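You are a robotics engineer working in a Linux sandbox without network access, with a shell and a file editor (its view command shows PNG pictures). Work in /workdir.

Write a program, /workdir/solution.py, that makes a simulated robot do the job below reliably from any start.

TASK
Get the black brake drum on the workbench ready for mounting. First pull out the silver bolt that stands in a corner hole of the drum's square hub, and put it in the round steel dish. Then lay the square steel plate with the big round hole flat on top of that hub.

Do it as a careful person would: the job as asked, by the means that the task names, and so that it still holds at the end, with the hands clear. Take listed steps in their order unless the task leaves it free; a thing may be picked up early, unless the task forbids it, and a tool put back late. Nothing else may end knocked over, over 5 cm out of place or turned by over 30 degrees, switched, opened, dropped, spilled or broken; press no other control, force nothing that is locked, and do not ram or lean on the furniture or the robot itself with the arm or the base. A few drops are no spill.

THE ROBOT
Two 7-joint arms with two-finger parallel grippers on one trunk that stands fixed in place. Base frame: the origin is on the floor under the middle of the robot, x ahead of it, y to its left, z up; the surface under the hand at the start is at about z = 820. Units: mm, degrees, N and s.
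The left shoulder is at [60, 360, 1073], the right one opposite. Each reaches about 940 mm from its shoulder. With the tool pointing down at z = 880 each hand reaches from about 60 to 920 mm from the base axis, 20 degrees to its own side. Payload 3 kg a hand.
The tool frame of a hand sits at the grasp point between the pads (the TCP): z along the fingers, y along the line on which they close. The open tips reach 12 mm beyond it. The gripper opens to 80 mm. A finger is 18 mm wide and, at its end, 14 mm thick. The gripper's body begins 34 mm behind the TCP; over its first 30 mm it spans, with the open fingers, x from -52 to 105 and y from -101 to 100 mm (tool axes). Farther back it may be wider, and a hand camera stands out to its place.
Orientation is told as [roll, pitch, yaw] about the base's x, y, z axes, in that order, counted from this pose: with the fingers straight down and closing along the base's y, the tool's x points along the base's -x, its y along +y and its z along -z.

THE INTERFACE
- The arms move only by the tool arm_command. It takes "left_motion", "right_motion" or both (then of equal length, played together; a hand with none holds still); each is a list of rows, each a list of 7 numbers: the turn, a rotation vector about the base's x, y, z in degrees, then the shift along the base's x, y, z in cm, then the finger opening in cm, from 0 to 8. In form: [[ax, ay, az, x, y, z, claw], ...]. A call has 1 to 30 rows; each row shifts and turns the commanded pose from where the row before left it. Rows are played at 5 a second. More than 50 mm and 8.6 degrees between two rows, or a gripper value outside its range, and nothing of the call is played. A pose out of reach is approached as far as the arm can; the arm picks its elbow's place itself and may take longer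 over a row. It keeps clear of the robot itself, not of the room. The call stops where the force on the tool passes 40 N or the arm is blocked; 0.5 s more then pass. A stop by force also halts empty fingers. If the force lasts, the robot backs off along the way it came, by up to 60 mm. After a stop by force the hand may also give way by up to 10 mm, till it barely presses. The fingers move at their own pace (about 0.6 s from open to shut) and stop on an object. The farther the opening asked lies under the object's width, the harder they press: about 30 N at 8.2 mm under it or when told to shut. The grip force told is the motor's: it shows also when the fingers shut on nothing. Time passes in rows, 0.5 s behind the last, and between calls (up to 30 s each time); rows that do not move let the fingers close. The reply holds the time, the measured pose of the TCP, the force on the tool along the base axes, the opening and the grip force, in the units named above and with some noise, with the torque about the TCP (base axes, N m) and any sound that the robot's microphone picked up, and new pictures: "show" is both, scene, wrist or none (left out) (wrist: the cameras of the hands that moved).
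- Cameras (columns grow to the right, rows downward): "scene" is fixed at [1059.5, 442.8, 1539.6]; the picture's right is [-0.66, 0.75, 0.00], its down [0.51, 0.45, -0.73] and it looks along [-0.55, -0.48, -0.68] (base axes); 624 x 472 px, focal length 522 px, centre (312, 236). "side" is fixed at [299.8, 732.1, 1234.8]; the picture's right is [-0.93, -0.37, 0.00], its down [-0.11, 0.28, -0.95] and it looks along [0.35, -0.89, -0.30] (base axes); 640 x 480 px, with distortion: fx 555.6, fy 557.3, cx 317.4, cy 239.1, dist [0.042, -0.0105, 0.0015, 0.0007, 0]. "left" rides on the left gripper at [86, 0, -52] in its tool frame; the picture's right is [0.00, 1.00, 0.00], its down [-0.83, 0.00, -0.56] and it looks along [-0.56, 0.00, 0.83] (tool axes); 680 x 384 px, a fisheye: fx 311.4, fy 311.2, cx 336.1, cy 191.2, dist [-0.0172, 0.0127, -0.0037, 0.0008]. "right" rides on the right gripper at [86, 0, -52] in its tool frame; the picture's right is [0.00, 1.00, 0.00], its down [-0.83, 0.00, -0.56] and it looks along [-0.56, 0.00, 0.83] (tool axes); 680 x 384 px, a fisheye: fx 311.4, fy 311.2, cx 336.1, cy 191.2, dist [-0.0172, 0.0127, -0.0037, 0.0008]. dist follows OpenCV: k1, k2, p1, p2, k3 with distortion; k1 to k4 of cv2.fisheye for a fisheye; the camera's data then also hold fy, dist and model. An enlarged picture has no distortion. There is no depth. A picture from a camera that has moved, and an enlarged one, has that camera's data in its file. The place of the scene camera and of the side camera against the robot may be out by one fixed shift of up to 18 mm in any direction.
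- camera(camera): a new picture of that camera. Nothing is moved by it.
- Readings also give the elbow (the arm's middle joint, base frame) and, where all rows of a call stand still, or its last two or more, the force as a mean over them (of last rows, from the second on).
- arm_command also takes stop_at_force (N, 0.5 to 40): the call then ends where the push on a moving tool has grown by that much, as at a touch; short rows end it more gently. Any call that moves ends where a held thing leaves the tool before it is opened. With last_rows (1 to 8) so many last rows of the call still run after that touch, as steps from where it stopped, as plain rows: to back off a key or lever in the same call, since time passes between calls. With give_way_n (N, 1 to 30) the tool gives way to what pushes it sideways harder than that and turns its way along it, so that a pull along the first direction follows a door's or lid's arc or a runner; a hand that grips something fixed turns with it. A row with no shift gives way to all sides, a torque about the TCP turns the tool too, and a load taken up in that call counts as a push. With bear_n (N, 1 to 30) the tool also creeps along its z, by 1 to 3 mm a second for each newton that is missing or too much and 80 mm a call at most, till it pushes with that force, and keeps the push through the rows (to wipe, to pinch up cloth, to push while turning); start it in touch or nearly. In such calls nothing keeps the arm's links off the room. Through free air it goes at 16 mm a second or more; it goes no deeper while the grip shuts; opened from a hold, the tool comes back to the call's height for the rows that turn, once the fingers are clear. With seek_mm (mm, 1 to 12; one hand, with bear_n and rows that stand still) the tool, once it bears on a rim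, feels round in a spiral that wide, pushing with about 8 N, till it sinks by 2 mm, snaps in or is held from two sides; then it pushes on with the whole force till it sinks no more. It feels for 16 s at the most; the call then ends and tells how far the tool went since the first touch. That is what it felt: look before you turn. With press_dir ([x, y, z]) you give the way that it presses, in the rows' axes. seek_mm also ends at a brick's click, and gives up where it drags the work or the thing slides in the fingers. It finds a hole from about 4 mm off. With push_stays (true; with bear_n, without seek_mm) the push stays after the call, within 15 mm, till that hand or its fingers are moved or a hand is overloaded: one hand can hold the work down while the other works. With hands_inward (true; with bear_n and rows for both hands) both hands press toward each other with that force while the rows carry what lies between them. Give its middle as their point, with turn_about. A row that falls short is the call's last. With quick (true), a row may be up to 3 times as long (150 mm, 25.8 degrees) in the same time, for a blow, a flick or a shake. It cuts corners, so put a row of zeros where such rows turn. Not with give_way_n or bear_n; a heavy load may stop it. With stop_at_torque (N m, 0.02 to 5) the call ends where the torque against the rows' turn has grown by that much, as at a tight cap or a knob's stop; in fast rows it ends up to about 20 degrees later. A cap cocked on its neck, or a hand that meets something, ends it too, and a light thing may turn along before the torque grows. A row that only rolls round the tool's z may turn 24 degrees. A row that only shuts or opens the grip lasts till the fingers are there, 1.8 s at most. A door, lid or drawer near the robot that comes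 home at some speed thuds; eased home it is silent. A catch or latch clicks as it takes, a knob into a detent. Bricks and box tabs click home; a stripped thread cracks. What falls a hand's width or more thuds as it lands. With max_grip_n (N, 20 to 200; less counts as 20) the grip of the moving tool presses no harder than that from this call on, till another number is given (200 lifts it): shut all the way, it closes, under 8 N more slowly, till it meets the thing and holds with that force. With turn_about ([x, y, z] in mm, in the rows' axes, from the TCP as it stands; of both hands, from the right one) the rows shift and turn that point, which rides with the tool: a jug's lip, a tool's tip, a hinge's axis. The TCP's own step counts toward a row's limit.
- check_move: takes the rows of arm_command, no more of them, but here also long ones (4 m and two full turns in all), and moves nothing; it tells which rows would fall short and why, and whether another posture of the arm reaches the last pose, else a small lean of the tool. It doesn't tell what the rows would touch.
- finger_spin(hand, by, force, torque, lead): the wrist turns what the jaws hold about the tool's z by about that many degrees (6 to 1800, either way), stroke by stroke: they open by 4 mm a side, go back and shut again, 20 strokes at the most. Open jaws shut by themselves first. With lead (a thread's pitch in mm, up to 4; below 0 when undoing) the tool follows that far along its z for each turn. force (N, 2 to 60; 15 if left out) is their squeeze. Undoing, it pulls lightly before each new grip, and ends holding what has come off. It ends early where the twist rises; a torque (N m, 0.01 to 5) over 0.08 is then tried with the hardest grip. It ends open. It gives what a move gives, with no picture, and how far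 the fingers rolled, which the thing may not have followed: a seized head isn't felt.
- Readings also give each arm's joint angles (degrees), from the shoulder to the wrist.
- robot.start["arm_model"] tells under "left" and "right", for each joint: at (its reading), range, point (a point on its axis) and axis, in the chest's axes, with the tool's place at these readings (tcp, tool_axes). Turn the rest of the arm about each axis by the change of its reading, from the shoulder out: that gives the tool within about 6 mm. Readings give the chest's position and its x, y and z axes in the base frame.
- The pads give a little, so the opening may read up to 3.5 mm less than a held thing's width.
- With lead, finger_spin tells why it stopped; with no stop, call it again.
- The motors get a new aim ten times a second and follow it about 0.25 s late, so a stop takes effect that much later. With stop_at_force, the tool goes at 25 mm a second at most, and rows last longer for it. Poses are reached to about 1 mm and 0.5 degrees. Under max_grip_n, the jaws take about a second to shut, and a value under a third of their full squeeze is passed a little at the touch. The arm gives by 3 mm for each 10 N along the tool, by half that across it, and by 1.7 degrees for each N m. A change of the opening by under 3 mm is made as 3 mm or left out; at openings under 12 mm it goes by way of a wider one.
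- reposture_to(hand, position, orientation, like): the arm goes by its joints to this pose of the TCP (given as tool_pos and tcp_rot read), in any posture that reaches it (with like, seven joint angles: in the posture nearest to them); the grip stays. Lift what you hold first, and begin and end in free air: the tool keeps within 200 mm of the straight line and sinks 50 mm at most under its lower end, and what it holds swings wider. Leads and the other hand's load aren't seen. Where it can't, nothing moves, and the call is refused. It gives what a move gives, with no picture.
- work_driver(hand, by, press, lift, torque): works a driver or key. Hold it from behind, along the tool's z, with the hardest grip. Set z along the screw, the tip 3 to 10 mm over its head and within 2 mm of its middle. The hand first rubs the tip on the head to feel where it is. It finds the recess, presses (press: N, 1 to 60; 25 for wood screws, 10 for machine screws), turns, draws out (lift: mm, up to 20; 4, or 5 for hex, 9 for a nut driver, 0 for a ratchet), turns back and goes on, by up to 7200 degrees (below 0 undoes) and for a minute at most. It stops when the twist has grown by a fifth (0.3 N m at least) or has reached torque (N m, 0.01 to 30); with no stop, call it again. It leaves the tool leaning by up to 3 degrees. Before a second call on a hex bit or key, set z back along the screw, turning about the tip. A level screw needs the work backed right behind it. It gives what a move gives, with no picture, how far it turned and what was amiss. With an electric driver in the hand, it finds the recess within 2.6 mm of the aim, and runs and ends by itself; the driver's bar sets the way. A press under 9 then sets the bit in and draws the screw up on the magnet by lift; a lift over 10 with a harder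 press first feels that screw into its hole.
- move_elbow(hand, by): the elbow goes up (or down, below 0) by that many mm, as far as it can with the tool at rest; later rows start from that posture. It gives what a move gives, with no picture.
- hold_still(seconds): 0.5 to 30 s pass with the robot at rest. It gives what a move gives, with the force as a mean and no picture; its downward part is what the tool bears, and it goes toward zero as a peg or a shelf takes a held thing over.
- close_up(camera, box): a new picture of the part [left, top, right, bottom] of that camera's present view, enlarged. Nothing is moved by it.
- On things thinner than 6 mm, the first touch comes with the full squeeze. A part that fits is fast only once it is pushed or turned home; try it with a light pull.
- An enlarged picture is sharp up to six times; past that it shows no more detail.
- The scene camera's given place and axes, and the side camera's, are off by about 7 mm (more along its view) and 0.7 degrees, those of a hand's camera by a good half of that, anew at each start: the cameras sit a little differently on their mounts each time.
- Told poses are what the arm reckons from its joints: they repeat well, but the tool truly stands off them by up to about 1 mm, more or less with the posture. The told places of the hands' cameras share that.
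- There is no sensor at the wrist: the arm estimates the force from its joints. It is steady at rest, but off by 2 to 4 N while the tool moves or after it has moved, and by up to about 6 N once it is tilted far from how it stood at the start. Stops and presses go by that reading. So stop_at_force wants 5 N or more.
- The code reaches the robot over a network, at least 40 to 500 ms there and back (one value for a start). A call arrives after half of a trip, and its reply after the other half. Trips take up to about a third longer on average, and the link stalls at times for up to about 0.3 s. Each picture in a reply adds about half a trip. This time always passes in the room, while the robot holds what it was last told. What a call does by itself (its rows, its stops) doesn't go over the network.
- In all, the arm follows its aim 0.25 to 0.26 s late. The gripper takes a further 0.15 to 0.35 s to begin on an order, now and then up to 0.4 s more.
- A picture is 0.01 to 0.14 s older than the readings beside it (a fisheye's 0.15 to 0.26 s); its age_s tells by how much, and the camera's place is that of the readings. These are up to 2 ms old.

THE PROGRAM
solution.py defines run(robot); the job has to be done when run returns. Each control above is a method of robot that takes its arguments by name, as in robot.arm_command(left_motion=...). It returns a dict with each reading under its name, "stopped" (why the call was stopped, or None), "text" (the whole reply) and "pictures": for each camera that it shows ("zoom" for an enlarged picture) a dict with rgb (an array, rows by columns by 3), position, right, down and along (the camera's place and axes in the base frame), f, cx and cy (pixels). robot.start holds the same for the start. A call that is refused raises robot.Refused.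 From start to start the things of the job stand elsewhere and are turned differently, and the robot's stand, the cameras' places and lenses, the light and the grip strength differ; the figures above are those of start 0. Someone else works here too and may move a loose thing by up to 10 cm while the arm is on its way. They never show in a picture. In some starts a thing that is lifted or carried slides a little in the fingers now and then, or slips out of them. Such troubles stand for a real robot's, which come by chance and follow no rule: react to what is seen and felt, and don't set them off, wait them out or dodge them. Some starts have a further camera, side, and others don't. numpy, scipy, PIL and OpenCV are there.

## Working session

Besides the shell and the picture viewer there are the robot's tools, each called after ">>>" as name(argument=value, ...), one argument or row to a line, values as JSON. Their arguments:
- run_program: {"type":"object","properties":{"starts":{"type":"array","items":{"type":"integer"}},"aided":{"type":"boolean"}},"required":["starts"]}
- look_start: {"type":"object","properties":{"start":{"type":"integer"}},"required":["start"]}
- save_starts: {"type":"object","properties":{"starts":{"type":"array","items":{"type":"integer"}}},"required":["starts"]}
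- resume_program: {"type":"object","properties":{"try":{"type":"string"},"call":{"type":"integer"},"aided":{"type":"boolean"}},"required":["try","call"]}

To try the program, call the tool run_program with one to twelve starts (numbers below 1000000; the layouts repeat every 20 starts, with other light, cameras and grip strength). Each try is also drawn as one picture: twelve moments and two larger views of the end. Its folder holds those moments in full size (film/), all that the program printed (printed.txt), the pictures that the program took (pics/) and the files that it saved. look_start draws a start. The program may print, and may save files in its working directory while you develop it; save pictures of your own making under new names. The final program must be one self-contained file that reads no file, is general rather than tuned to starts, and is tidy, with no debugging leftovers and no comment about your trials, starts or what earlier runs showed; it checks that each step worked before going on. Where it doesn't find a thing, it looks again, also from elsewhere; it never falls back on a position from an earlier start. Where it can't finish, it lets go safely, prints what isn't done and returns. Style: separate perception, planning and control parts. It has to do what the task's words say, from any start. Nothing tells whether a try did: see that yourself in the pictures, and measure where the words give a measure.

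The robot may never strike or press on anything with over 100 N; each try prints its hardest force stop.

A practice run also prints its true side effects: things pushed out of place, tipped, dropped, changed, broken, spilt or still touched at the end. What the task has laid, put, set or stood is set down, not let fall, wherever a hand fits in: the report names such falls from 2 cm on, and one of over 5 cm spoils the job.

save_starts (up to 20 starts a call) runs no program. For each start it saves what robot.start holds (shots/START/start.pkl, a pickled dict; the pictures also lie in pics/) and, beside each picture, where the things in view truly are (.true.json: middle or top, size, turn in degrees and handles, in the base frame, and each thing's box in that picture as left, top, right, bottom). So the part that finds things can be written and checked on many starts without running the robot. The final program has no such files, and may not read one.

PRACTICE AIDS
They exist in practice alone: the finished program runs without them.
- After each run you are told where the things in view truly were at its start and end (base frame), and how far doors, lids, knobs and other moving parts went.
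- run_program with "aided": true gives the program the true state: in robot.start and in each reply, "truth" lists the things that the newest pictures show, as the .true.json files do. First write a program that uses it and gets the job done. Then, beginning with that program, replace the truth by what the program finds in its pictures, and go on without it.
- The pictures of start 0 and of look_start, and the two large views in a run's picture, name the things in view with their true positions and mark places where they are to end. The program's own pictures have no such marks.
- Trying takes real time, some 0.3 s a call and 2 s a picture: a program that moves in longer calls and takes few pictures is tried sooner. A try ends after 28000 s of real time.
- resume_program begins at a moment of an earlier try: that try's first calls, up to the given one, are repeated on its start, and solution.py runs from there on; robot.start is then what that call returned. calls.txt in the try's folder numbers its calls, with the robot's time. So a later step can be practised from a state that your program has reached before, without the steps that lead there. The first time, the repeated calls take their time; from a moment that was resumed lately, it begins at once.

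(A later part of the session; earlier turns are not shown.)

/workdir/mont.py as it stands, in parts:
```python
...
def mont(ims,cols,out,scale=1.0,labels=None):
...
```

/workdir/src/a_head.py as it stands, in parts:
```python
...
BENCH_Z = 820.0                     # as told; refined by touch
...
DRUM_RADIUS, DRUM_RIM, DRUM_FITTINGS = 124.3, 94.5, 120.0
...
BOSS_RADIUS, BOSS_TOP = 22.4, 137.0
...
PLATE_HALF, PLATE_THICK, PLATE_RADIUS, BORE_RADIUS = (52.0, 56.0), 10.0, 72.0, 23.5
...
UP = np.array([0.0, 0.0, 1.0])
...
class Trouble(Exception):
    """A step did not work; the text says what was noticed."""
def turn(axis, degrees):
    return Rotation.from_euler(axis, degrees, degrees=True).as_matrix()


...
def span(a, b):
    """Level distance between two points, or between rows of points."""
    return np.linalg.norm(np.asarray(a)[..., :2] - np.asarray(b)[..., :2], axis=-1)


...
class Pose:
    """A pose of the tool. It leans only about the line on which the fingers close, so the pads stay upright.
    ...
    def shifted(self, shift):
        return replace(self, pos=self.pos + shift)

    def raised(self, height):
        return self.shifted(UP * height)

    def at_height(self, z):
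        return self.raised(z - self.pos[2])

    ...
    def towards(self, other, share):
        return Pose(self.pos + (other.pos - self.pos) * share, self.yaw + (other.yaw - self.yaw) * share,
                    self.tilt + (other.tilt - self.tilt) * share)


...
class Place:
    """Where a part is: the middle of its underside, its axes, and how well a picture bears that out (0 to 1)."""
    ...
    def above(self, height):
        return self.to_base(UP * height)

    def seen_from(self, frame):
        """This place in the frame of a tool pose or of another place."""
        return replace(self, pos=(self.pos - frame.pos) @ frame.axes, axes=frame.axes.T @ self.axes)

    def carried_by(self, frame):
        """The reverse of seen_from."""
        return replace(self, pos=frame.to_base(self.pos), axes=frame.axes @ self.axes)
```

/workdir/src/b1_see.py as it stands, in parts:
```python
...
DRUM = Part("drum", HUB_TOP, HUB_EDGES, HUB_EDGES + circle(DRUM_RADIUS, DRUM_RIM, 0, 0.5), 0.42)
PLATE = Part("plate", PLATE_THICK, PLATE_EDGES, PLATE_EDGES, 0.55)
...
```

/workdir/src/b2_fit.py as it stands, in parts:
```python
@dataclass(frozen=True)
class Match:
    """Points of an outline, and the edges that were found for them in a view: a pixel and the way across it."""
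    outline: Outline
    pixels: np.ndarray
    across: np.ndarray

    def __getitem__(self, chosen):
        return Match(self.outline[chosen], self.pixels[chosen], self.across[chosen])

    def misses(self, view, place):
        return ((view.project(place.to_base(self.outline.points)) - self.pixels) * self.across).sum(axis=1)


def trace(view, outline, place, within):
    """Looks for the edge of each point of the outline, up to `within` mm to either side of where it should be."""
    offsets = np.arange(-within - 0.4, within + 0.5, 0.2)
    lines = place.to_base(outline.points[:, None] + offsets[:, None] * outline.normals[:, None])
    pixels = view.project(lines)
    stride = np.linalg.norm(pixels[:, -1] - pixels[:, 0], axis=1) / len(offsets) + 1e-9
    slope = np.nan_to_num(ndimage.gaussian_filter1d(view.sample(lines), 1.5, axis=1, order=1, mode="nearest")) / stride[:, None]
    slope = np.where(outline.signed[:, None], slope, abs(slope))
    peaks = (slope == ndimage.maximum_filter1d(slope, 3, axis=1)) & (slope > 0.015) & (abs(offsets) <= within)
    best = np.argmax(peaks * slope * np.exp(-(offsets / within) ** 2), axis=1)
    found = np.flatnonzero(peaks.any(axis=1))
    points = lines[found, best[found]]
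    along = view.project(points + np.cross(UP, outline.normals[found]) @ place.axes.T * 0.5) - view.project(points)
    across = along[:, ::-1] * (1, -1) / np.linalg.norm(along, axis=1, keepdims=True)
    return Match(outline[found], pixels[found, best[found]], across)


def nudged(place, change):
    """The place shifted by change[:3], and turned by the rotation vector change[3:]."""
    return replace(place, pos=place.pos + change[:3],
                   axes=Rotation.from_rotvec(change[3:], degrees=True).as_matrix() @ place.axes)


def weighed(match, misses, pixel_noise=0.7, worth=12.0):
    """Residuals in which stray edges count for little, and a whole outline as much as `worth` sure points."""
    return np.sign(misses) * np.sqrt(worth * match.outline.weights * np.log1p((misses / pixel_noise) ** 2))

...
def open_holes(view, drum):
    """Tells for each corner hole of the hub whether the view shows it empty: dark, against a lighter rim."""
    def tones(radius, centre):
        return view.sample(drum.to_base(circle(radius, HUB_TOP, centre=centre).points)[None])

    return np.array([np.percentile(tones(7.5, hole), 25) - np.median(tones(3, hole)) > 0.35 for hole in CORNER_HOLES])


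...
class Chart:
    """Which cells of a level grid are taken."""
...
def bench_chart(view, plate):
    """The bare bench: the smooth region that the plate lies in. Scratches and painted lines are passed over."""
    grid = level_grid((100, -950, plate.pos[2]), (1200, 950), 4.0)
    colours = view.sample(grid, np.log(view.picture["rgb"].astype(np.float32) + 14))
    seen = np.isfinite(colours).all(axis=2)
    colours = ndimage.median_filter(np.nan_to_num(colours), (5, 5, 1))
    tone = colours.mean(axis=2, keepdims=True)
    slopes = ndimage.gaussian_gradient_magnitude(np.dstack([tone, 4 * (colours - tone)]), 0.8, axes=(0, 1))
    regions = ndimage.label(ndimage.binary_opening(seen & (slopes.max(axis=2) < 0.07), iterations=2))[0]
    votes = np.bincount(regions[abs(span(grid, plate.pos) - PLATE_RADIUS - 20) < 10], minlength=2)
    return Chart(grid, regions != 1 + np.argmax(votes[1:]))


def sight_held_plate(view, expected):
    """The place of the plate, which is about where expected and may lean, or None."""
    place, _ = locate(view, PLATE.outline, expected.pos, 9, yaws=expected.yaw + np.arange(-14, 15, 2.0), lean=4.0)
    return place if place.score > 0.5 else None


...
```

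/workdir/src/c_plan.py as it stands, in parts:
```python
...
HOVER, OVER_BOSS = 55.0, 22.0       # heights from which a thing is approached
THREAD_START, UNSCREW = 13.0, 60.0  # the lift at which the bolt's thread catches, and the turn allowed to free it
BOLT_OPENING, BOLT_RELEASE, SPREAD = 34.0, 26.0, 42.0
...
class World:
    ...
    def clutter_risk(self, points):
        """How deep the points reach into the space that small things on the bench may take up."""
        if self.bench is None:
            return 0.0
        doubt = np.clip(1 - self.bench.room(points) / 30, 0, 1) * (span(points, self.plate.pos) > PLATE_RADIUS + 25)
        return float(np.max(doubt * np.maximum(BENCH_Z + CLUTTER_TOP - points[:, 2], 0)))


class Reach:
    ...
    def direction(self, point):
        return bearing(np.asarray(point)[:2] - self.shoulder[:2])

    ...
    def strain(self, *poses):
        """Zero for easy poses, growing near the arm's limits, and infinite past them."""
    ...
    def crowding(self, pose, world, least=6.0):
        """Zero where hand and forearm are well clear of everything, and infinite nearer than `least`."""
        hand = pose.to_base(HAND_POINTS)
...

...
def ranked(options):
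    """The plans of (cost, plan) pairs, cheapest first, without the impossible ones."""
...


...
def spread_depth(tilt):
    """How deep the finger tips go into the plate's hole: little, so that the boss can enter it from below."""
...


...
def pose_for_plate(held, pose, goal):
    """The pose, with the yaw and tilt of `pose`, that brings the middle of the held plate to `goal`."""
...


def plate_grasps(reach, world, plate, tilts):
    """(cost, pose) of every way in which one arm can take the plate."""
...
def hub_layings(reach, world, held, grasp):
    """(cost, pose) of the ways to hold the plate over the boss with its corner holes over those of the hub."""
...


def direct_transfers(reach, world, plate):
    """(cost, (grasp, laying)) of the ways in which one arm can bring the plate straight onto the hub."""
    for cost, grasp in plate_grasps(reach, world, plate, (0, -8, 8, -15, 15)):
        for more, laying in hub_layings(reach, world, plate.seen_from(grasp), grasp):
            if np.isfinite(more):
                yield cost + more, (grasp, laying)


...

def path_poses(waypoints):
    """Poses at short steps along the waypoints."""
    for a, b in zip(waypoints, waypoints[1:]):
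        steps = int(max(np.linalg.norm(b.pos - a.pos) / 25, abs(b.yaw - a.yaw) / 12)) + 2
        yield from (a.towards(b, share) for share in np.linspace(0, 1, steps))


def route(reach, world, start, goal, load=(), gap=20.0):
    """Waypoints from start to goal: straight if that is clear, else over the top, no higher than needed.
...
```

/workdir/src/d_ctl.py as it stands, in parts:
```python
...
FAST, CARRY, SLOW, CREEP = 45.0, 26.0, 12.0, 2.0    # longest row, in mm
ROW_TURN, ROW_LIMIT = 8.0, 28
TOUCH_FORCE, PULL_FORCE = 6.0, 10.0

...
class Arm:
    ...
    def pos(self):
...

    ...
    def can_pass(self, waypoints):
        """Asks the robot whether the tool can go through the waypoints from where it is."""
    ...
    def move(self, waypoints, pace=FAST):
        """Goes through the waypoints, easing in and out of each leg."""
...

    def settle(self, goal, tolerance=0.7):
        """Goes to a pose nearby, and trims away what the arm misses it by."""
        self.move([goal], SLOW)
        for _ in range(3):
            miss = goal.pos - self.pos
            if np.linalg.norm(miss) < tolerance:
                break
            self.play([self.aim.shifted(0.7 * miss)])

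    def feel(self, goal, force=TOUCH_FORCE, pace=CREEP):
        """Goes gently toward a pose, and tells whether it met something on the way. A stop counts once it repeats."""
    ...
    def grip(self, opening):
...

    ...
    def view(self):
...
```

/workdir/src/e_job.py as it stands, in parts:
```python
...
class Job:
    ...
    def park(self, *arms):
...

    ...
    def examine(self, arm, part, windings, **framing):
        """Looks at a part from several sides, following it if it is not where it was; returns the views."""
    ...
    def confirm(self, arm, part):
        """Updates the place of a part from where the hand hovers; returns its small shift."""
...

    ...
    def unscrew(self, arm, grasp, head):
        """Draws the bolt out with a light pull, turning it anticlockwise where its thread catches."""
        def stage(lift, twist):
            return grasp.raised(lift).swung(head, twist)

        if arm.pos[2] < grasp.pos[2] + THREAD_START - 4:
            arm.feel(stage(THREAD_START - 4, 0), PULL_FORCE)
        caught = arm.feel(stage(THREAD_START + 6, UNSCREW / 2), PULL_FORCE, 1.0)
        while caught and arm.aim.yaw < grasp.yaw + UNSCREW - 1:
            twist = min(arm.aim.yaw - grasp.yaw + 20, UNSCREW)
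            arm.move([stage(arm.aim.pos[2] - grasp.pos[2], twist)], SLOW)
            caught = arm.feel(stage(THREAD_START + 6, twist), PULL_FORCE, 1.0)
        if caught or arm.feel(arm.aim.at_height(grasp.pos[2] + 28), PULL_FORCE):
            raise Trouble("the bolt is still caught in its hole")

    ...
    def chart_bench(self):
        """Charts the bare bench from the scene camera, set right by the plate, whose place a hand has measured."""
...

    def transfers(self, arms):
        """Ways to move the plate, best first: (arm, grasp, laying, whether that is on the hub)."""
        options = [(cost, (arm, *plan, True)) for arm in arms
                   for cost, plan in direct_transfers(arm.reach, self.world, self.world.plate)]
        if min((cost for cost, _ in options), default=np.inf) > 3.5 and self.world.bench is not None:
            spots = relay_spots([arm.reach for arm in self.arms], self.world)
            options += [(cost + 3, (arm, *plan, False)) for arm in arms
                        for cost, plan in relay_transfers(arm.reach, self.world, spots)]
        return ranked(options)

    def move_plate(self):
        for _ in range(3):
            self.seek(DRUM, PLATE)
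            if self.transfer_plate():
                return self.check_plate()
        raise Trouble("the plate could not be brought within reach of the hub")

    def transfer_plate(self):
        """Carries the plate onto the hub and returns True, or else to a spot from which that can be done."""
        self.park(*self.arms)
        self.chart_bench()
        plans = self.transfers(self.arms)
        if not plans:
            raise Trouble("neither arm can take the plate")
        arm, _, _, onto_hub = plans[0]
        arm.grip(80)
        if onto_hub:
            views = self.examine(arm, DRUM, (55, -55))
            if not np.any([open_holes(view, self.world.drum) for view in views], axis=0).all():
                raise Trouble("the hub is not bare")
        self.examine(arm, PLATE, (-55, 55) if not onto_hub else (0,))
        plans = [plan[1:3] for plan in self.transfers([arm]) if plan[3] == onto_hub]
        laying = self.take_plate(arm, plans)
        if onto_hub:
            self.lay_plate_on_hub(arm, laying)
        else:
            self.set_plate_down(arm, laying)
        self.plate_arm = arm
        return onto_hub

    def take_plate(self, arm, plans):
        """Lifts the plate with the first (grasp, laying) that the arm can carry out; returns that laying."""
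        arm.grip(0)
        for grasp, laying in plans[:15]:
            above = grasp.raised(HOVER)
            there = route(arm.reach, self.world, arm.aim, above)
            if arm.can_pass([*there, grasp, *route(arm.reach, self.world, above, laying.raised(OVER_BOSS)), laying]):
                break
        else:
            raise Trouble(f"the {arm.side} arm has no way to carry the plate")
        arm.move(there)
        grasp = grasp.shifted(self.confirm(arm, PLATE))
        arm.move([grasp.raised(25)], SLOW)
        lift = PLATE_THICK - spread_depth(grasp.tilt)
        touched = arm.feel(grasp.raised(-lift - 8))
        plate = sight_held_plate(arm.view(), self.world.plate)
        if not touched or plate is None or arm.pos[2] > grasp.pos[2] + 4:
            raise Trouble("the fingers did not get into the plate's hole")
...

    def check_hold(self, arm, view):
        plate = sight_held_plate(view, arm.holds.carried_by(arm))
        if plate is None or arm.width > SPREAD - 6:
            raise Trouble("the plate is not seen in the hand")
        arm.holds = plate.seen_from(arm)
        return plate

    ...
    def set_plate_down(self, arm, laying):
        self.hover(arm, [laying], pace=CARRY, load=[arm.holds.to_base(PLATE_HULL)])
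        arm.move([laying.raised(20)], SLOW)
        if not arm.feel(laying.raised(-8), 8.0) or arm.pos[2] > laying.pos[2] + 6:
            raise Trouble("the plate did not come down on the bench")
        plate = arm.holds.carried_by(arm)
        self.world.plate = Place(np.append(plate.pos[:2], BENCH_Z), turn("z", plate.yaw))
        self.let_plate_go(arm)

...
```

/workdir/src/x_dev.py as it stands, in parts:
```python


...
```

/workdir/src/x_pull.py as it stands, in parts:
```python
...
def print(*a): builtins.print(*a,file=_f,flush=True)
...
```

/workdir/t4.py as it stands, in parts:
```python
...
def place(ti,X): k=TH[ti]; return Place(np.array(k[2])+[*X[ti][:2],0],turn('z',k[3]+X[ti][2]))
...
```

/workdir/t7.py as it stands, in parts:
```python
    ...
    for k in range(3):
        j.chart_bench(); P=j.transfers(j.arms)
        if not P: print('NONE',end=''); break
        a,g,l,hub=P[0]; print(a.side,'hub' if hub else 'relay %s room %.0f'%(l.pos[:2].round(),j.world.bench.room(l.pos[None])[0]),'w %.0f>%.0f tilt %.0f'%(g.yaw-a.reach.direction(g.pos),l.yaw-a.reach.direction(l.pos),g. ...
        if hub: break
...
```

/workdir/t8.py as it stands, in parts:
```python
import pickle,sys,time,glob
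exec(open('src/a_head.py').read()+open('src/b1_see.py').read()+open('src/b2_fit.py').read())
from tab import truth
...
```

>>> run_program(
  starts=[0,1,3,8],
  aided=true,
)

```text
start 0: the program ran to its end; ended at 155 s after 94 calls; force stops 0; side effects: none; picture: runs/012_start0/film.png
truly, at the start (base frame, mm): silver flange bolt middle [743.0, 17.0, 939.0], turned -135.0 degrees; steel parts dish middle [587.0, -180.0, 841.0], turned -91.0 degrees; steel setting plate middle [706.0, 215.0, 825.0], turned -34.0 degrees; right brake drum middle [792.0, 14.0, 888.0], turned -135.0 degrees; nut middle [560.0, -197.0, 838.0], turned -56.0 degrees; washer middle [610.0, -212.0, 835.0], turned -96.0 degrees; nut middle [599.0, -181.0, 838.0], turned -26.0 degrees; nut middle [570.0, -153.0, 838.0], turned -86.0 degrees; washer middle [618.0, -155.0, 835.0], turned -96.0 degrees; crumpled paper ball middle [742.0, -391.0, 846.0], turned -135.0 degrees
truly, at the end (base frame, mm): silver flange bolt middle [565.0, -222.0, 842.0], turned -116.0 degrees; steel parts dish middle [587.0, -180.0, 841.0], turned -91.0 degrees; steel setting plate middle [792.0, 15.0, 947.0], turned -140.0 degrees; right brake drum middle [792.0, 14.0, 888.0], turned -135.0 degrees
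[45 71s] new area 828.25
[83 134s] tips over boss True 0.16422526646056212 sunk 2.619864674421933
[92 150s] plate on hub 0.98 [0.3 0.9 0.7] 0.3 -4.6
[94 155s] end

start 1: the program ran to its end; ended at 52 s after 33 calls; force stops 0; side effects: drum right bolt1 was dropped, not set down; silver flange bolt was let fall 14 cm into its place; picture: runs/012_start1/film.png
truly, at the start (base frame, mm): silver flange bolt middle [750.0, -296.0, 939.0], turned 159.0 degrees; steel parts dish middle [438.0, -69.0, 841.0], turned 86.0 degrees; steel setting plate middle [697.0, 173.0, 825.0], turned -58.0 degrees; right brake drum middle [767.0, -342.0, 888.0], turned 159.0 degrees; nut middle [466.0, -53.0, 838.0], turned 121.0 degrees; washer middle [417.0, -36.0, 835.0], turned 81.0 degrees; nut middle [427.0, -67.0, 838.0], turned 151.0 degrees; nut middle [454.0, -97.0, 838.0], turned 91.0 degrees; washer middle [406.0, -93.0, 835.0], turned 81.0 degrees
truly, at the end (base frame, mm): silver flange bolt middle [630.0, -186.0, 828.0], turned 116.0 degrees; steel parts dish middle [438.0, -69.0, 841.0], turned 86.0 degrees; steel setting plate middle [697.0, 173.0, 825.0], turned -58.0 degrees; right brake drum middle [767.0, -342.0, 888.0], turned 159.0 degrees
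[31 48s] Trying again: the right arm was stopped (stopped in row 9 (right hand): the held thing left the tool; the commanded pose is now the measured one).
[31 48s] Not done: lost
[33 52s] end

start 3: the program ran to its end; ended at 171 s after 92 calls; force stops 0; side effects: none; picture: runs/012_start3/film.png
truly, at the start (base frame, mm): silver flange bolt middle [725.0, 99.0, 939.0], turned 41.0 degrees; steel parts dish middle [610.0, -292.0, 841.0], turned 102.0 degrees; steel setting plate middle [892.0, 365.0, 825.0], turned -91.0 degrees; right brake drum middle [676.0, 105.0, 888.0], turned 41.0 degrees; nut middle [633.0, -269.0, 838.0], turned 137.0 degrees; nut middle [598.0, -293.0, 838.0], turned 167.0 degrees; washer middle [581.0, -265.0, 835.0], turned 97.0 degrees; nut middle [633.0, -314.0, 838.0], turned 107.0 degrees; washer middle [586.0, -323.0, 835.0], turned 97.0 degrees; crumpled paper ball middle [742.0, -461.0, 846.0], turned -135.0 degrees
truly, at the end (base frame, mm): silver flange bolt middle [617.0, -243.0, 842.0], turned -92.0 degrees; steel parts dish middle [610.0, -292.0, 841.0], turned 102.0 degrees; steel setting plate middle [678.0, 104.0, 947.0], turned -138.0 degrees; right brake drum middle [677.0, 105.0, 888.0], turned 41.0 degrees
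[47 95s] new area 855.0
[83 158s] tips over boss True -0.04954647118199773 sunk 1.159720419319683
[90 166s] plate on hub 0.98 [ 0.1 -0.6  0.6] 0.2 0.1
[92 171s] end

start 8: the program ran to its end; ended at 129 s after 80 calls; force stops 1, the hardest at 40 N; side effects: none; picture: runs/012_start8/film.png
truly, at the start (base frame, mm): silver flange bolt middle [794.0, -101.0, 939.0], turned -46.0 degrees; steel parts dish middle [482.0, -92.0, 841.0], turned 175.0 degrees; steel setting plate middle [928.0, 474.0, 825.0], turned -143.0 degrees; right brake drum middle [798.0, -52.0, 888.0], turned -45.0 degrees; washer middle [505.0, -124.0, 835.0], turned 170.0 degrees; nut middle [510.0, -76.0, 838.0], turned -180.0 degrees; nut middle [480.0, -104.0, 838.0], turned -120.0 degrees; washer middle [448.0, -112.0, 835.0], turned 170.0 degrees; nut middle [467.0, -64.0, 838.0], turned -150.0 degrees; crumpled paper ball middle [706.0, -426.0, 846.0], turned -135.0 degrees
truly, at the end (base frame, mm): silver flange bolt middle [489.0, -45.0, 842.0], turned -54.0 degrees; steel parts dish middle [482.0, -92.0, 841.0], turned 175.0 degrees; steel setting plate middle [925.0, 490.0, 825.0], turned -143.0 degrees; right brake drum middle [797.0, -53.0, 888.0], turned -46.0 degrees
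[48 70s] new area 903.0
[76 120s] Trying again: the plate is not seen in the hand.
[76 120s] Not done: lost
[80 129s] end
```

```bash
cd /workdir; cat > lg.py <<'E'
import pickle,sys,glob,cv2,numpy as np
def load(run):
    L=pickle.load(open(glob.glob(f'runs/*{run}/log.pkl')[-1],'rb')); return L
def pic(r,c=None):
    p=dict(r['pictures'][c] if c else list(r['pictures'].values())[0]); p['rgb']=cv2.imdecode(p['rgb'],1); return p
def tr(r,key):
    T=r.get('truth') or []; T=T['things'] if isinstance(T,dict) else T
    t=[t for t in T if key in t['name']]; return (t[0]['centre'],t[0]['yaw'],t[0]['tilt']) if t else None
def show(L,a,b):
    for i,(n,kw,r) in list(enumerate(L))[a:b]:
        if isinstance(r,str): print(i,n,r[:150]); continue
        if n=='camera': print(i,'CAM',kw['camera'],*[f'{k}={tr(r,k)}'.replace('.0','').replace(' ','') for k in('silver','plate','drum') if tr(r,k)]); continue
        if n=='check_move': print(i,'check','SHORT' if 'would fall short' in r['text'] else 'ok'); continue
        s=[k[:-7] for k in kw if k.endswith('_motion')]
        if not s: print(i,n); continue
        s=s[0]; print(i,'%.0fs'%r['time'],s[0],len(kw[s+'_motion']),'F%s'%kw.get('stop_at_force',''),np.round(r[s+'_tool_pos'],1).tolist(),np.round(r[s+'_tcp_rot']).astype(int).tolist(),'f',np.round(r[s+'_wrist_force']).astype(int).tolist(),'w',r[s+'_width'],(r['stopped'] or '')[:110])
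if __name__=='__main__':
    L=load(sys.argv[1]); a,b=(int(x) for x in sys.argv[2:4]); show(L,a,b)
    if len(sys.argv)>4:
        from mont import mont
        I=[i for i in range(a,min(b,len(L))) if L[i][0]=='camera'][-int(sys.argv[4]):]
        mont([pic(L[i][2])['rgb'][...,::-1] for i in I],2 if len(I)<5 else 3,'v/m.png',0.8,I)
E
python3 lg.py 012_start1 14 34; python3 lg.py 012_start8 8 31;  python3 lg.py 012_start8 52 81 6
```

```text
14 check ok
15 24s r 5 F [748.1, -294.4, 1021.8] [0, -20, -45] f [2, -2, 2] w 0.0 
16 CAM right silver=([750,-296,939],159,0) plate=([697,173,825],-58,0) drum=([767,-342,888],159,0)
17 26s r 3 F [753.4, -299.6, 1000.3] [0, -20, -45] f [2, -1, 2] w 0.0 
18 30s r 16 F6.0 [753.4, -299.9, 974.6] [0, -20, -45] f [3, -3, 2] w 0.0 stopped in row 16 (right hand): the force on the tool changed by as much as was asked; the commanded pose now 
19 31s r 4 F6.0 [753.0, -299.6, 974.7] [0, -20, -45] f [0, -1, 2] w 0.0 stopped in row 4 (right hand): the force on the tool changed by as much as was asked; the commanded pose now l
20 CAM right silver=([750,-296,939],160,0) plate=([697,173,825],-58,0) drum=([767,-342,888],159,0)
21 32s r 2 F [747.5, -294.2, 978.5] [0, -20, -45] f [4, -4, -2] w 0.0 
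22 33s r 1 F [747.6, -294.1, 978.6] [0, -20, -45] f [2, -2, 0] w 33.9 
23 35s r 6 F6.0 [747.4, -294.9, 966.2] [0, -20, -45] f [3, -2, 0] w 33.9 
24 36s r 1 F [747.8, -294.6, 966.6] [0, -20, -45] f [4, -2, 0] w 15.6 
25 38s r 5 F10.0 [748.1, -294.4, 978.6] [0, -20, -45] f [1, 0, 0] w 15.6 stopped in row 5 (right hand): the force on the tool changed by as much as was asked; the commanded pose now l
26 39s r 2 F10.0 [748.0, -294.3, 978.6] [0, -20, -45] f [5, -1, 6] w 15.6 
27 42s r 11 F10.0 [746.6, -295.8, 984.5] [0, -20, -15] f [1, -3, 0] w 13.8 
28 44s r 5 F10.0 [746.8, -295.4, 992.5] [0, -20, -14] f [2, -1, -3] w 13.8 
29 45s r 4 F [745.8, -295.2, 1020.0] [0, -20, -14] f [4, -2, -1] w 13.8 
30 check ok
31 48s r 24 F [648.6, -221.2, 1004.4] [0, -14, 2] f [3, -1, 2] w 0.0 stopped in row 9 (right hand): the held thing left the tool; the commanded pose is now the measured one
32 check ok
33 52s r 16 F [340.8, -491.3, 1222.9] [0, 0, -25] f [2, -1, -2] w 0.0 
8 14s r 21 F [781.5, -108.7, 1051.6] [0, -12, 76] f [0, 0, -1] w 80.1 
9 CAM right silver=([794,-101,939],-46,0) plate=([928,474,825],-143,0) drum=([798,-52,888],-45,0)
10 check ok
11 20s r 21 F [766.7, -32.0, 1051.8] [0, -12, -32] f [-1, 1, -1] w 80.1 
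12 CAM right silver=([794,-101,939],-46,0) plate=([928,474,825],-143,0) drum=([798,-52,888],-45,0)
13 22s r 1 F [766.6, -32.0, 1051.8] [0, -12, -32] f [-1, 1, -1] w 0.0 
14 check ok
15 24s r 6 F [794.6, -99.5, 1020.6] [0, -10, -61] f [0, 0, 1] w 0.0 
16 CAM right silver=([794,-101,939],-46,0) plate=([928,474,825],-143,0) drum=([798,-52,888],-45,0)
17 26s r 3 F [798.8, -107.6, 998.0] [0, -10, -61] f [0, 1, 0] w 0.0 
18 30s r 16 F6.0 [799.4, -106.9, 973.8] [0, -10, -61] f [0, 0, 0] w 0.0 stopped in row 16 (right hand): the force on the tool changed by as much as was asked; the commanded pose now 
19 31s r 4 F6.0 [798.9, -106.6, 973.7] [0, -10, -61] f [2, 1, 0] w 0.0 stopped in row 4 (right hand): the force on the tool changed by as much as was asked; the commanded pose now l
20 CAM right silver=([794,-102,940],-46,1) plate=([928,474,825],-143,0) drum=([798,-52,888],-45,0)
21 32s r 2 F [794.3, -99.9, 977.9] [0, -10, -60] f [1, 2, 0] w 0.0 
22 34s r 1 F [794.4, -100.2, 977.4] [0, -10, -60] f [1, 1, 0] w 33.9 
23 35s r 6 F6.0 [794.3, -100.7, 965.6] [0, -10, -60] f [1, 0, 0] w 33.9 
24 36s r 1 F [794.1, -99.0, 965.7] [0, -10, -60] f [0, 0, 0] w 33.9 
25 37s r 1 F [795.1, -99.6, 965.4] [0, -10, -60] f [-1, 1, -1] w 33.9 
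26 38s r 1 F [795.2, -99.5, 966.6] [0, -10, -60] f [0, 1, 0] w 33.9 
27 39s r 1 F [795.1, -99.5, 966.6] [0, -10, -60] f [0, 1, 0] w 14.0 
28 40s r 4 F10.0 [794.6, -100.2, 974.9] [0, -10, -60] f [0, 1, -2] w 14.0 
29 41s r 11 F10.0 [793.4, -99.6, 977.0] [0, -10, -60] f [-3, 0, 2] w 14.3 stopped in row 1 (right hand): the force on the tool passed its limit at 40 N (the readings are from after the
30 43s r 8 F10.0 [795.4, -100.0, 982.4] [0, -10, -31] f [0, 0, 0] w 16.0 
52 77s l 1 F [341.2, 490.9, 1222.8] [0, 0, 25] f [-1, 1, 0] w 80.1 
53 check ok
54 81s l 20 F [851.7, 507.6, 940.1] [0, -24, -33] f [0, 0, 0] w 80.1 
55 CAM left silver=([489,-45,842],-54,79) plate=([928,474,825],-143,0) drum=([797,-53,888],-46,0)
56 check ok
57 86s l 16 F [881.5, 411.8, 939.6] [0, -24, 47] f [0, 1, -3] w 80.1 
58 CAM left silver=([489,-45,842],-54,79) plate=([928,474,825],-143,0) drum=([797,-53,888],-46,0)
59 89s l 1 F [881.5, 412.0, 939.8] [0, -24, 47] f [0, 1, -3] w 0.0 
60 check ok
61 94s l 22 F [778.2, 425.3, 925.7] [0, 3, -63] f [0, 2, -1] w 0.0 
62 99s l 22 F [674.5, 439.2, 911.2] [0, 30, -173] f [-1, -1, -2] w 0.0 
63 101s l 9 F [923.4, 471.0, 910.3] [0, 30, -173] f [-1, 0, -2] w 0.0 
64 102s l 1 F [924.2, 471.2, 892.3] [0, 30, -173] f [0, 0, -1] w 0.0 
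65 CAM left silver=([489,-45,842],-54,79) plate=([928,474,825],-143,0) drum=([797,-53,888],-46,0)
66 104s l 4 F [923.2, 473.1, 860.8] [0, 30, -173] f [0, -1, -2] w 0.0 
67 107s l 17 F6.0 [923.4, 473.5, 835.3] [0, 30, -173] f [-1, 0, -2] w 0.0 stopped in row 16 (left hand): the force on the tool changed by as much as was asked; the commanded pose now l
68 109s l 5 F6.0 [923.3, 473.5, 835.3] [0, 30, -173] f [-1, 0, -2] w 0.0 stopped in row 4 (left hand): the force on the tool changed by as much as was asked; the commanded pose now li
69 CAM left silver=([489,-45,842],-54,79) plate=([928,474,825],-143,0) drum=([797,-53,888],-46,0)
70 110s l 1 F [923.3, 473.5, 835.3] [0, 30, -173] f [-1, 0, -2] w 0.0 
71 110s l 1 F [922.3, 474.3, 835.2] [0, 30, -173] f [-1, 0, -2] w 0.0 
72 111s l 1 F [921.5, 473.5, 836.1] [0, 30, -173] f [0, 0, -3] w 0.0 
73 112s l 1 F [922.0, 474.0, 835.7] [0, 30, -173] f [0, -1, -2] w 0.0 
74 118s l 1 F [923.0, 473.6, 836.4] [1, 30, -172] f [1, -2, 1] w 16.2 
75 120s l 7 F [922.8, 474.0, 890.2] [0, 30, -173] f [-1, 0, -2] w 42.0 
76 CAM left silver=([489,-45,842],-54,79) plate=([925,490,825],-143,0) drum=([797,-53,888],-46,0)
77 check ok
78 121s l 1 F [922.4, 473.7, 909.9] [0, 30, -173] f [-1, -1, -3] w 42.0 
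79 125s l 19 F [631.0, 483.3, 1066.7] [0, 15, -74] f [0, 1, -2] w 42.0 
80 129s l 19 F [340.2, 491.7, 1223.1] [0, 0, 25] f [0, 1, 0] w 42.0 
```

View /workdir/v/m.png

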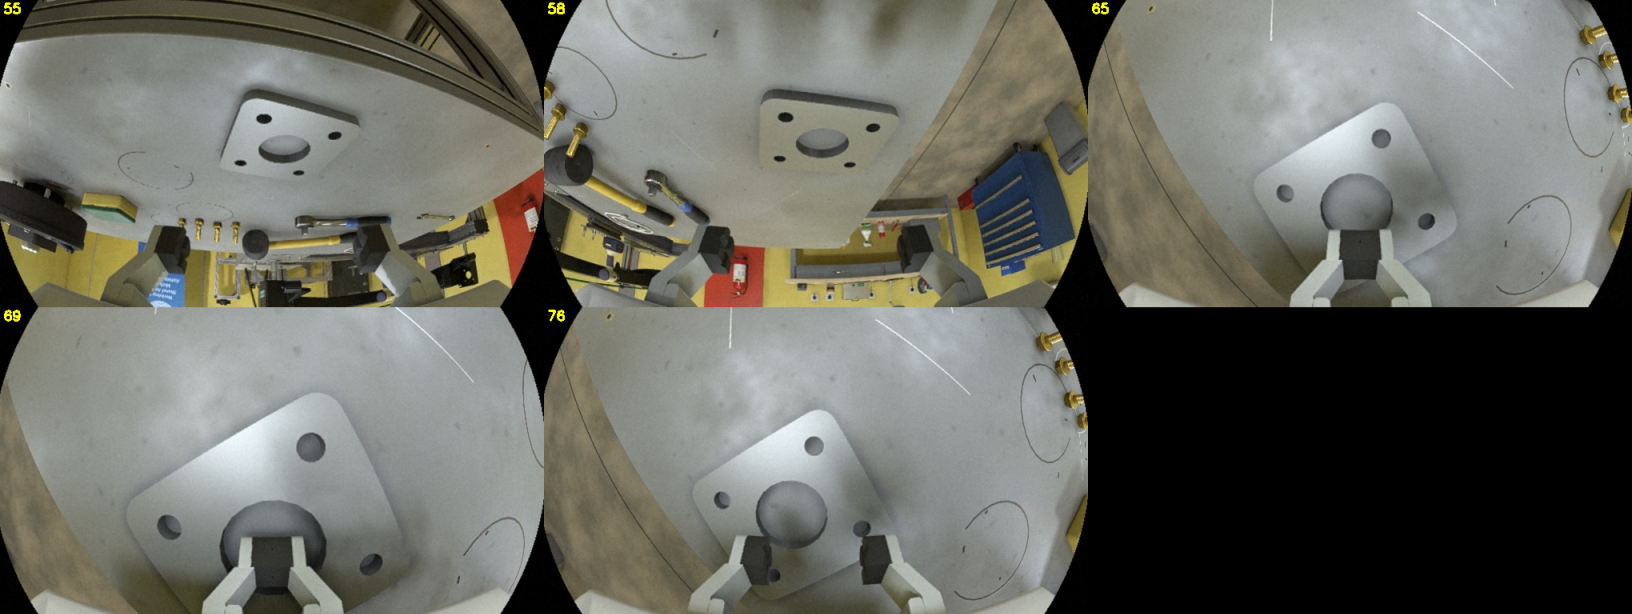

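```bash
cd /workdir; python3 - <<'E'
s=open('src/c_plan.py').read()
a=s.index('def direct_transfers'); b=s.index('def path_poses')
s=s[:a]+'''@dataclass(frozen=True)
class Transfer:
    """One move of the plate: "mount" puts it on the hub, "lift" and "slide" bring it to a handier spot."""
    kind: str
    reach: Reach
    grasp: Pose
    laying: Pose


def mounts(reach, world):
    """(cost, transfer) of the ways in which one arm can bring the plate straight onto the hub."""
    for cost, grasp in plate_grasps(reach, world, world.plate, (0, -8, 8, -15, 15)):
        for more, laying in hub_layings(reach, world, world.plate.seen_from(grasp), grasp):
            yield cost + more, Transfer("mount", reach, grasp, laying)


def relay_spots(reaches, world):
    """(cost, point) of bare spots of the bench, by how well an arm can bring the plate from there onto the hub."""
    spots = world.bench.grid[::4, ::4].reshape(-1, 3)
    rooms = world.bench.room(spots)
    bare = (rooms > PLATE_RADIUS + 8) & (span(spots, world.drum.pos) > DRUM_RADIUS + 115)
    onto = [min(reach.strain(Pose(world.drum.above(BOSS_TOP + 40), reach.direction(world.drum.pos), tilt)) + abs(tilt) / 10
                for tilt in (0, -8, -15)) for reach in reaches]
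    for spot, room in zip(spots[bare], rooms[bare]):
        handy = min(cost + 2 * reach.strain(Pose(spot + 30 * UP, reach.direction(spot))) for cost, reach in zip(onto, reaches))
        nearer = min(span(spot, reach.shoulder) for reach in reaches) < 760
        if span(spot, world.plate.pos) > 50 and nearer:
            yield min(handy, 6.0) + max(0, 110 - room) / 15 + span(spot, world.plate.pos) / 300, spot


def relays(reach, world, spots):
    """(cost, transfer) of the ways in which one arm can bring the plate to one of the spots; sliding is preferred."""
    plate = world.plate
    grasps = sorted(plate_grasps(reach, world, plate, (0, -10, 10, -18, 18, 24, 30, 35)), key=lambda option: option[0])
    firm = [option for option in grasps if abs(option[1].tilt) < 20]
    least_room = min(PLATE_RADIUS + 5, world.bench.room(plate.pos[None])[0] - 4)
    found = 0
    for spot_cost, spot in spots:
        can_slide = world.bench.room(np.linspace(plate.pos, spot, 20)).min() > least_room
        for (cost, grasp), twist in itertools.product((grasps if can_slide else firm)[:6], (0, -30, 30, -60, 60)):
            laying = pose_for_plate(plate.seen_from(grasp), replace(grasp, yaw=grasp.yaw + twist), spot)
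            low = [grasp.towards(laying, share) for share in ((0.33, 0.67, 1) if can_slide else (1,))]
            cost += spot_cost + reach.strain(*low, laying.raised(HOVER)) + abs(twist) / 60 + (0 if can_slide else 2)
            if np.isfinite(cost):
                cost += max(reach.crowding(pose, world) for pose in low)
                found += np.isfinite(cost)
                yield cost, Transfer("slide" if can_slide else "lift", reach, grasp, laying)
        if found > 300:
            return


def transfers(reaches, world, may_relay=True):
    """The ways to move the plate next, best first."""
    options = [option for reach in reaches for option in mounts(reach, world)]
    if may_relay and world.bench is not None and min((cost for cost, _ in options), default=np.inf) > 4:
        spots = sorted(relay_spots(reaches, world), key=lambda option: option[0])
        options += [(cost + 3, transfer) for reach in reaches for cost, transfer in relays(reach, world, spots)]
    return ranked(options)


'''+s[b:]
s=s.replace('''        doubt = np.clip(1 - self.bench.room(points) / 30, 0, 1) * (span(points, self.plate.pos) > PLATE_RADIUS + 25)
''','''        doubt = np.clip(1 - self.bench.room(points) / 20, 0, 1)
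''')
open('src/c_plan.py','w').write(s)

s=open('src/b2_fit.py').read()
s=s.replace('''    return Chart(grid, regions != 1 + np.argmax(votes[1:]))
''','''    own = span(grid, plate.pos) < PLATE_RADIUS + 12
    return Chart(grid, (regions != 1 + np.argmax(votes[1:])) & ~own)
''').replace('''"""The bare bench: the smooth region that the plate lies in. Scratches and painted lines are passed over."""''','''"""The bare bench: the smooth region round the plate, with its own place. Painted lines are passed over."""''')
open('src/b2_fit.py','w').write(s)

s=open('src/d_ctl.py').read()
s=s.replace('tolerance=0.7','tolerance=1.0').replace('for _ in range(3):\n            miss','for _ in range(2):\n            miss')
open('src/d_ctl.py','w').write(s)

s=open('src/e_job.py').read()
a=s.index('    def transfers(self'); b=s.index('    def move_plate')
s=s[:a]+s[b:]
a=s.index('    def transfer_plate'); b=s.index('    def check_hold')
s=s[:a]+'''    def transfer_plate(self):
        """Carries the plate onto the hub and returns True, or else to a spot from which that can be done."""
        self.park(*self.arms)
        self.chart_bench()
        reaches = [arm.reach for arm in self.arms]
        plans = transfers(reaches, self.world)
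        if not plans:
            raise Trouble("neither arm can take the plate")
        first = plans[0]
        arm = self.arms[reaches.index(first.reach)]
        arm.grip(80)
        if first.kind == "mount":
            views = self.examine(arm, DRUM, (55, -55))
            if not np.any([open_holes(view, self.world.drum) for view in views], axis=0).all():
                raise Trouble("the hub is not bare")
        self.examine(arm, PLATE, (0,) if first.kind == "mount" else (55, -55))
        plans = transfers([arm.reach], self.world, False) if first.kind == "mount" else transfers(reaches, self.world)
        plan = self.enter_plate(arm, [plan for plan in plans if plan.reach is arm.reach and (plan.kind == "mount") == (first.kind == "mount")])
        print(plan.kind, arm.side, round(plan.grasp.tilt))
        if plan.kind == "slide":
            self.slide_plate(arm, plan)
        else:
            self.lift_plate(arm, plan)
            (self.lay_plate_on_hub if plan.kind == "mount" else self.set_plate_down)(arm, plan.laying)
        self.plate_arm = arm
        return plan.kind == "mount"

    def enter_plate(self, arm, plans):
        """Puts the shut fingers into the plate's hole, down to the bench, by the first plan that the arm can
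        carry out. Returns that plan, set right by what was seen and felt."""
        arm.grip(0)
        for plan in plans[:15]:
            grasp, laying = plan.grasp, plan.laying
            there = route(arm.reach, self.world, arm.aim, grasp.raised(HOVER))
            onward = [] if plan.kind == "slide" else route(arm.reach, self.world, there[-1], laying.raised(OVER_BOSS))
            if arm.can_pass([*there, grasp, *onward, laying]):
                break
        else:
            raise Trouble(f"the {arm.side} arm has no way to move the plate")
        arm.move(there)
        grasp = grasp.shifted(self.confirm(arm, PLATE))
        arm.move([grasp.raised(25)], SLOW)
        lift = PLATE_THICK - spread_depth(grasp.tilt)
        touched = arm.feel(grasp.raised(-lift - 8))
        plate = sight_held_plate(arm.view(), self.world.plate)
        if not touched or plate is None or arm.pos[2] > grasp.pos[2] + 4:
            raise Trouble("the fingers did not get into the plate's hole")
        grasp = grasp.shifted((plate.pos - self.world.plate.pos) * (1, 1, 0)).at_height(arm.pos[2] - 0.6 + lift)
        self.world.plate = plate.laid_at(BENCH_Z)
        return replace(plan, grasp=grasp)

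    def slide_plate(self, arm, plan):
        z = arm.pos[2] + 2
        arm.move([arm.aim.at_height(z)], SLOW)
        stuck = arm.feel(plan.laying.at_height(z), SLIDE_FORCE, 5.0)
        self.world.plate = replace(self.world.plate, pos=self.world.plate.seen_from(plan.grasp).carried_by(arm).laid_at(BENCH_Z).pos)
        arm.move([arm.aim.towards(plan.grasp.at_height(z), 4 / max(4, span(arm.pos, plan.grasp.pos))), arm.aim.raised(HOVER)], SLOW)
        if stuck:
            raise Trouble("the plate met something on the bench")

    def lift_plate(self, arm, plan):
        self.pick_up = plan.grasp
        arm.settle(plan.grasp)
        arm.grip(SPREAD)
        if arm.width > SPREAD - 6:
            raise Trouble("the fingers found no hold in the plate's hole")
        arm.holds = self.world.plate.seen_from(arm)
        arm.move([plan.grasp.raised(HOVER)], SLOW)
        self.check_hold(arm, arm.view())

'''+s[b:]
s=s.replace('''        plate = arm.holds.carried_by(arm)
        self.world.plate = Place(np.append(plate.pos[:2], BENCH_Z), turn("z", plate.yaw))
''','''        self.world.plate = arm.holds.carried_by(arm).laid_at(BENCH_Z)
''')
s=s.replace('''        if arm.pos[2] < grasp.pos[2] + THREAD_START - 4:
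            arm.feel(stage(THREAD_START - 4, 0), PULL_FORCE)
        caught = arm.feel(stage(THREAD_START + 6, UNSCREW / 2), PULL_FORCE, 1.0)
''','''        caught = arm.feel(stage(THREAD_START + 6, UNSCREW * 2 / 3), PULL_FORCE, 1.0)
''')
open('src/e_job.py','w').write(s)
s=open('src/d_ctl.py').read()
s=s.replace('TOUCH_FORCE, PULL_FORCE = 6.0, 10.0','TOUCH_FORCE, PULL_FORCE, SLIDE_FORCE = 6.0, 10.0, 20.0')
open('src/d_ctl.py','w').write(s)
s=open('src/a_head.py').read()
s=s.replace('''    def seen_from(''','''    def laid_at(self, z):
        """This place, brought upright onto a surface at that height."""
        return Place(np.append(self.pos[:2], z), turn("z", self.yaw), self.score)

    def seen_from(''')
open('src/a_head.py','w').write(s)
s=open('t7.py').read()
s=s.replace("P=j.transfers(j.arms)","P=transfers([a.reach for a in j.arms],j.world)").replace("a,g,l,hub=P[0]; print(a.side,'hub' if hub else 'relay %s","p=P[0]; a=j.arms[p.reach.side=='right']; g,l,hub=p.grasp,p.laying,p.kind=='mount'; print(a.side,'hub' if hub else p.kind+' %s")
open('t7.py','w').write(s)
E
./build.sh x_dev.py; python3 t7.py 1 3 4 5 8 14 15 18 19 21 25 28 35 38 39 48 55 58 59
```

```text
1345 ../solution.py
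1 bolt right 76 0.5 wind -50 tilt -20 | right hub w 40>116 tilt -15 crowd 0.1 22 | 1.4s
3 bolt right 14 0.6 wind -40 tilt -20 | left hub w 10>-15 tilt -15 crowd 3.1 352 | 1.3s
4 bolt right 62 0.6 wind 60 tilt -20 | left hub w 20>-61 tilt -15 crowd 0.1 312 | 1.8s
5 bolt right 51 0.3 wind -30 tilt -20 | left slide [645. 154.] room 111 w -90>-69 tilt 0 crowd 0.4 317 | right hub w 50>135 tilt 0 crowd 0.0 109 | 2.9s
8 bolt right 2 2.1 wind -80 tilt -10 | left slide [585.  71.] room 128 w -190>-184 tilt 30 crowd 5.6 325 | right hub w 170>134 tilt 15 crowd 0.0 46 | 2.7s
14 bolt right 73 0.6 wind 60 tilt -20 | left hub w -180>-120 tilt 8 crowd 2.0 338 | 1.8s
15 bolt right 44 0.3 wind -30 tilt -20 | left slide [635. 140.] room 130 w -180>-161 tilt 24 crowd 0.0 309 | right hub w -80>-35 tilt 0 crowd 0.0 152 | 2.8s
18 bolt right 50 0.6 wind -60 tilt -20 | left lift [ 510. -143.] room 129 w -20>20 tilt 0 crowd 0.2 315 | right hub w -80>-13 tilt 0 crowd 0.0 150 | 2.7s
19 bolt right 63 0.3 wind -30 tilt -20 | left slide [800. 311.] room 124 w -180>-177 tilt 24 crowd 0.0 320 | left hub w 0>47 tilt -8 crowd 0.0 141 | 2.4s
21 bolt right 75 0.5 wind -50 tilt -20 | right hub w 40>116 tilt -15 crowd 0.1 22 | 1.2s
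25 bolt right 51 0.3 wind -30 tilt -20 | left slide [640. 147.] room 113 w -90>-69 tilt 0 crowd 0.5 317 | right hub w 150>55 tilt 0 crowd 0.0 109 | 2.6s
28 bolt right 2 2.1 wind -80 tilt -10 | left slide [641. 151.] room 112 w -190>-193 tilt 30 crowd 5.6 314 | right hub w 30>-4 tilt -8 crowd 0.9 36 | 2.8s
35 bolt right 44 0.3 wind -30 tilt -20 | left slide [637. 136.] room 127 w -180>-160 tilt 24 crowd 0.0 315 | right hub w -80>-35 tilt 0 crowd 0.0 154 | 2.8s
38 bolt right 50 0.6 wind -60 tilt -20 | left slide [670. 107.] room 110 w -50>-6 tilt 0 crowd 0.0 330 | right hub w 130>178 tilt 8 crowd 0.0 107 | 2.8s
39 bolt right 63 0.3 wind -30 tilt -20 | left slide [799. 303.] room 127 w -180>-177 tilt 24 crowd 0.0 317 | left hub w 0>46 tilt -8 crowd 0.0 141 | 2.6s
48 bolt right 2 2.1 wind -80 tilt -10 | left slide [634. 141.] room 120 w -190>-192 tilt 30 crowd 5.6 309 | right hub w -0>-34 tilt -8 crowd 0.1 42 | 3.0s
55 bolt right 44 0.3 wind -30 tilt -20 | left slide [652. 132.] room 141 w -180>-160 tilt 24 crowd 0.0 309 | right hub w -80>-36 tilt 0 crowd 0.0 141 | 2.9s
58 bolt right 50 0.6 wind -60 tilt -20 | left slide [650. 139.] room 116 w -70>-88 tilt 0 crowd 0.0 330 | right hub w 30>141 tilt 0 crowd 0.0 90 | 2.5s
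59 bolt right 63 0.3 wind -30 tilt -20 | left slide [805. 302.] room 133 w -180>-177 tilt 24 crowd 0.0 319 | left hub w -0>46 tilt -8 crowd 0.0 138 | 2.6s
```

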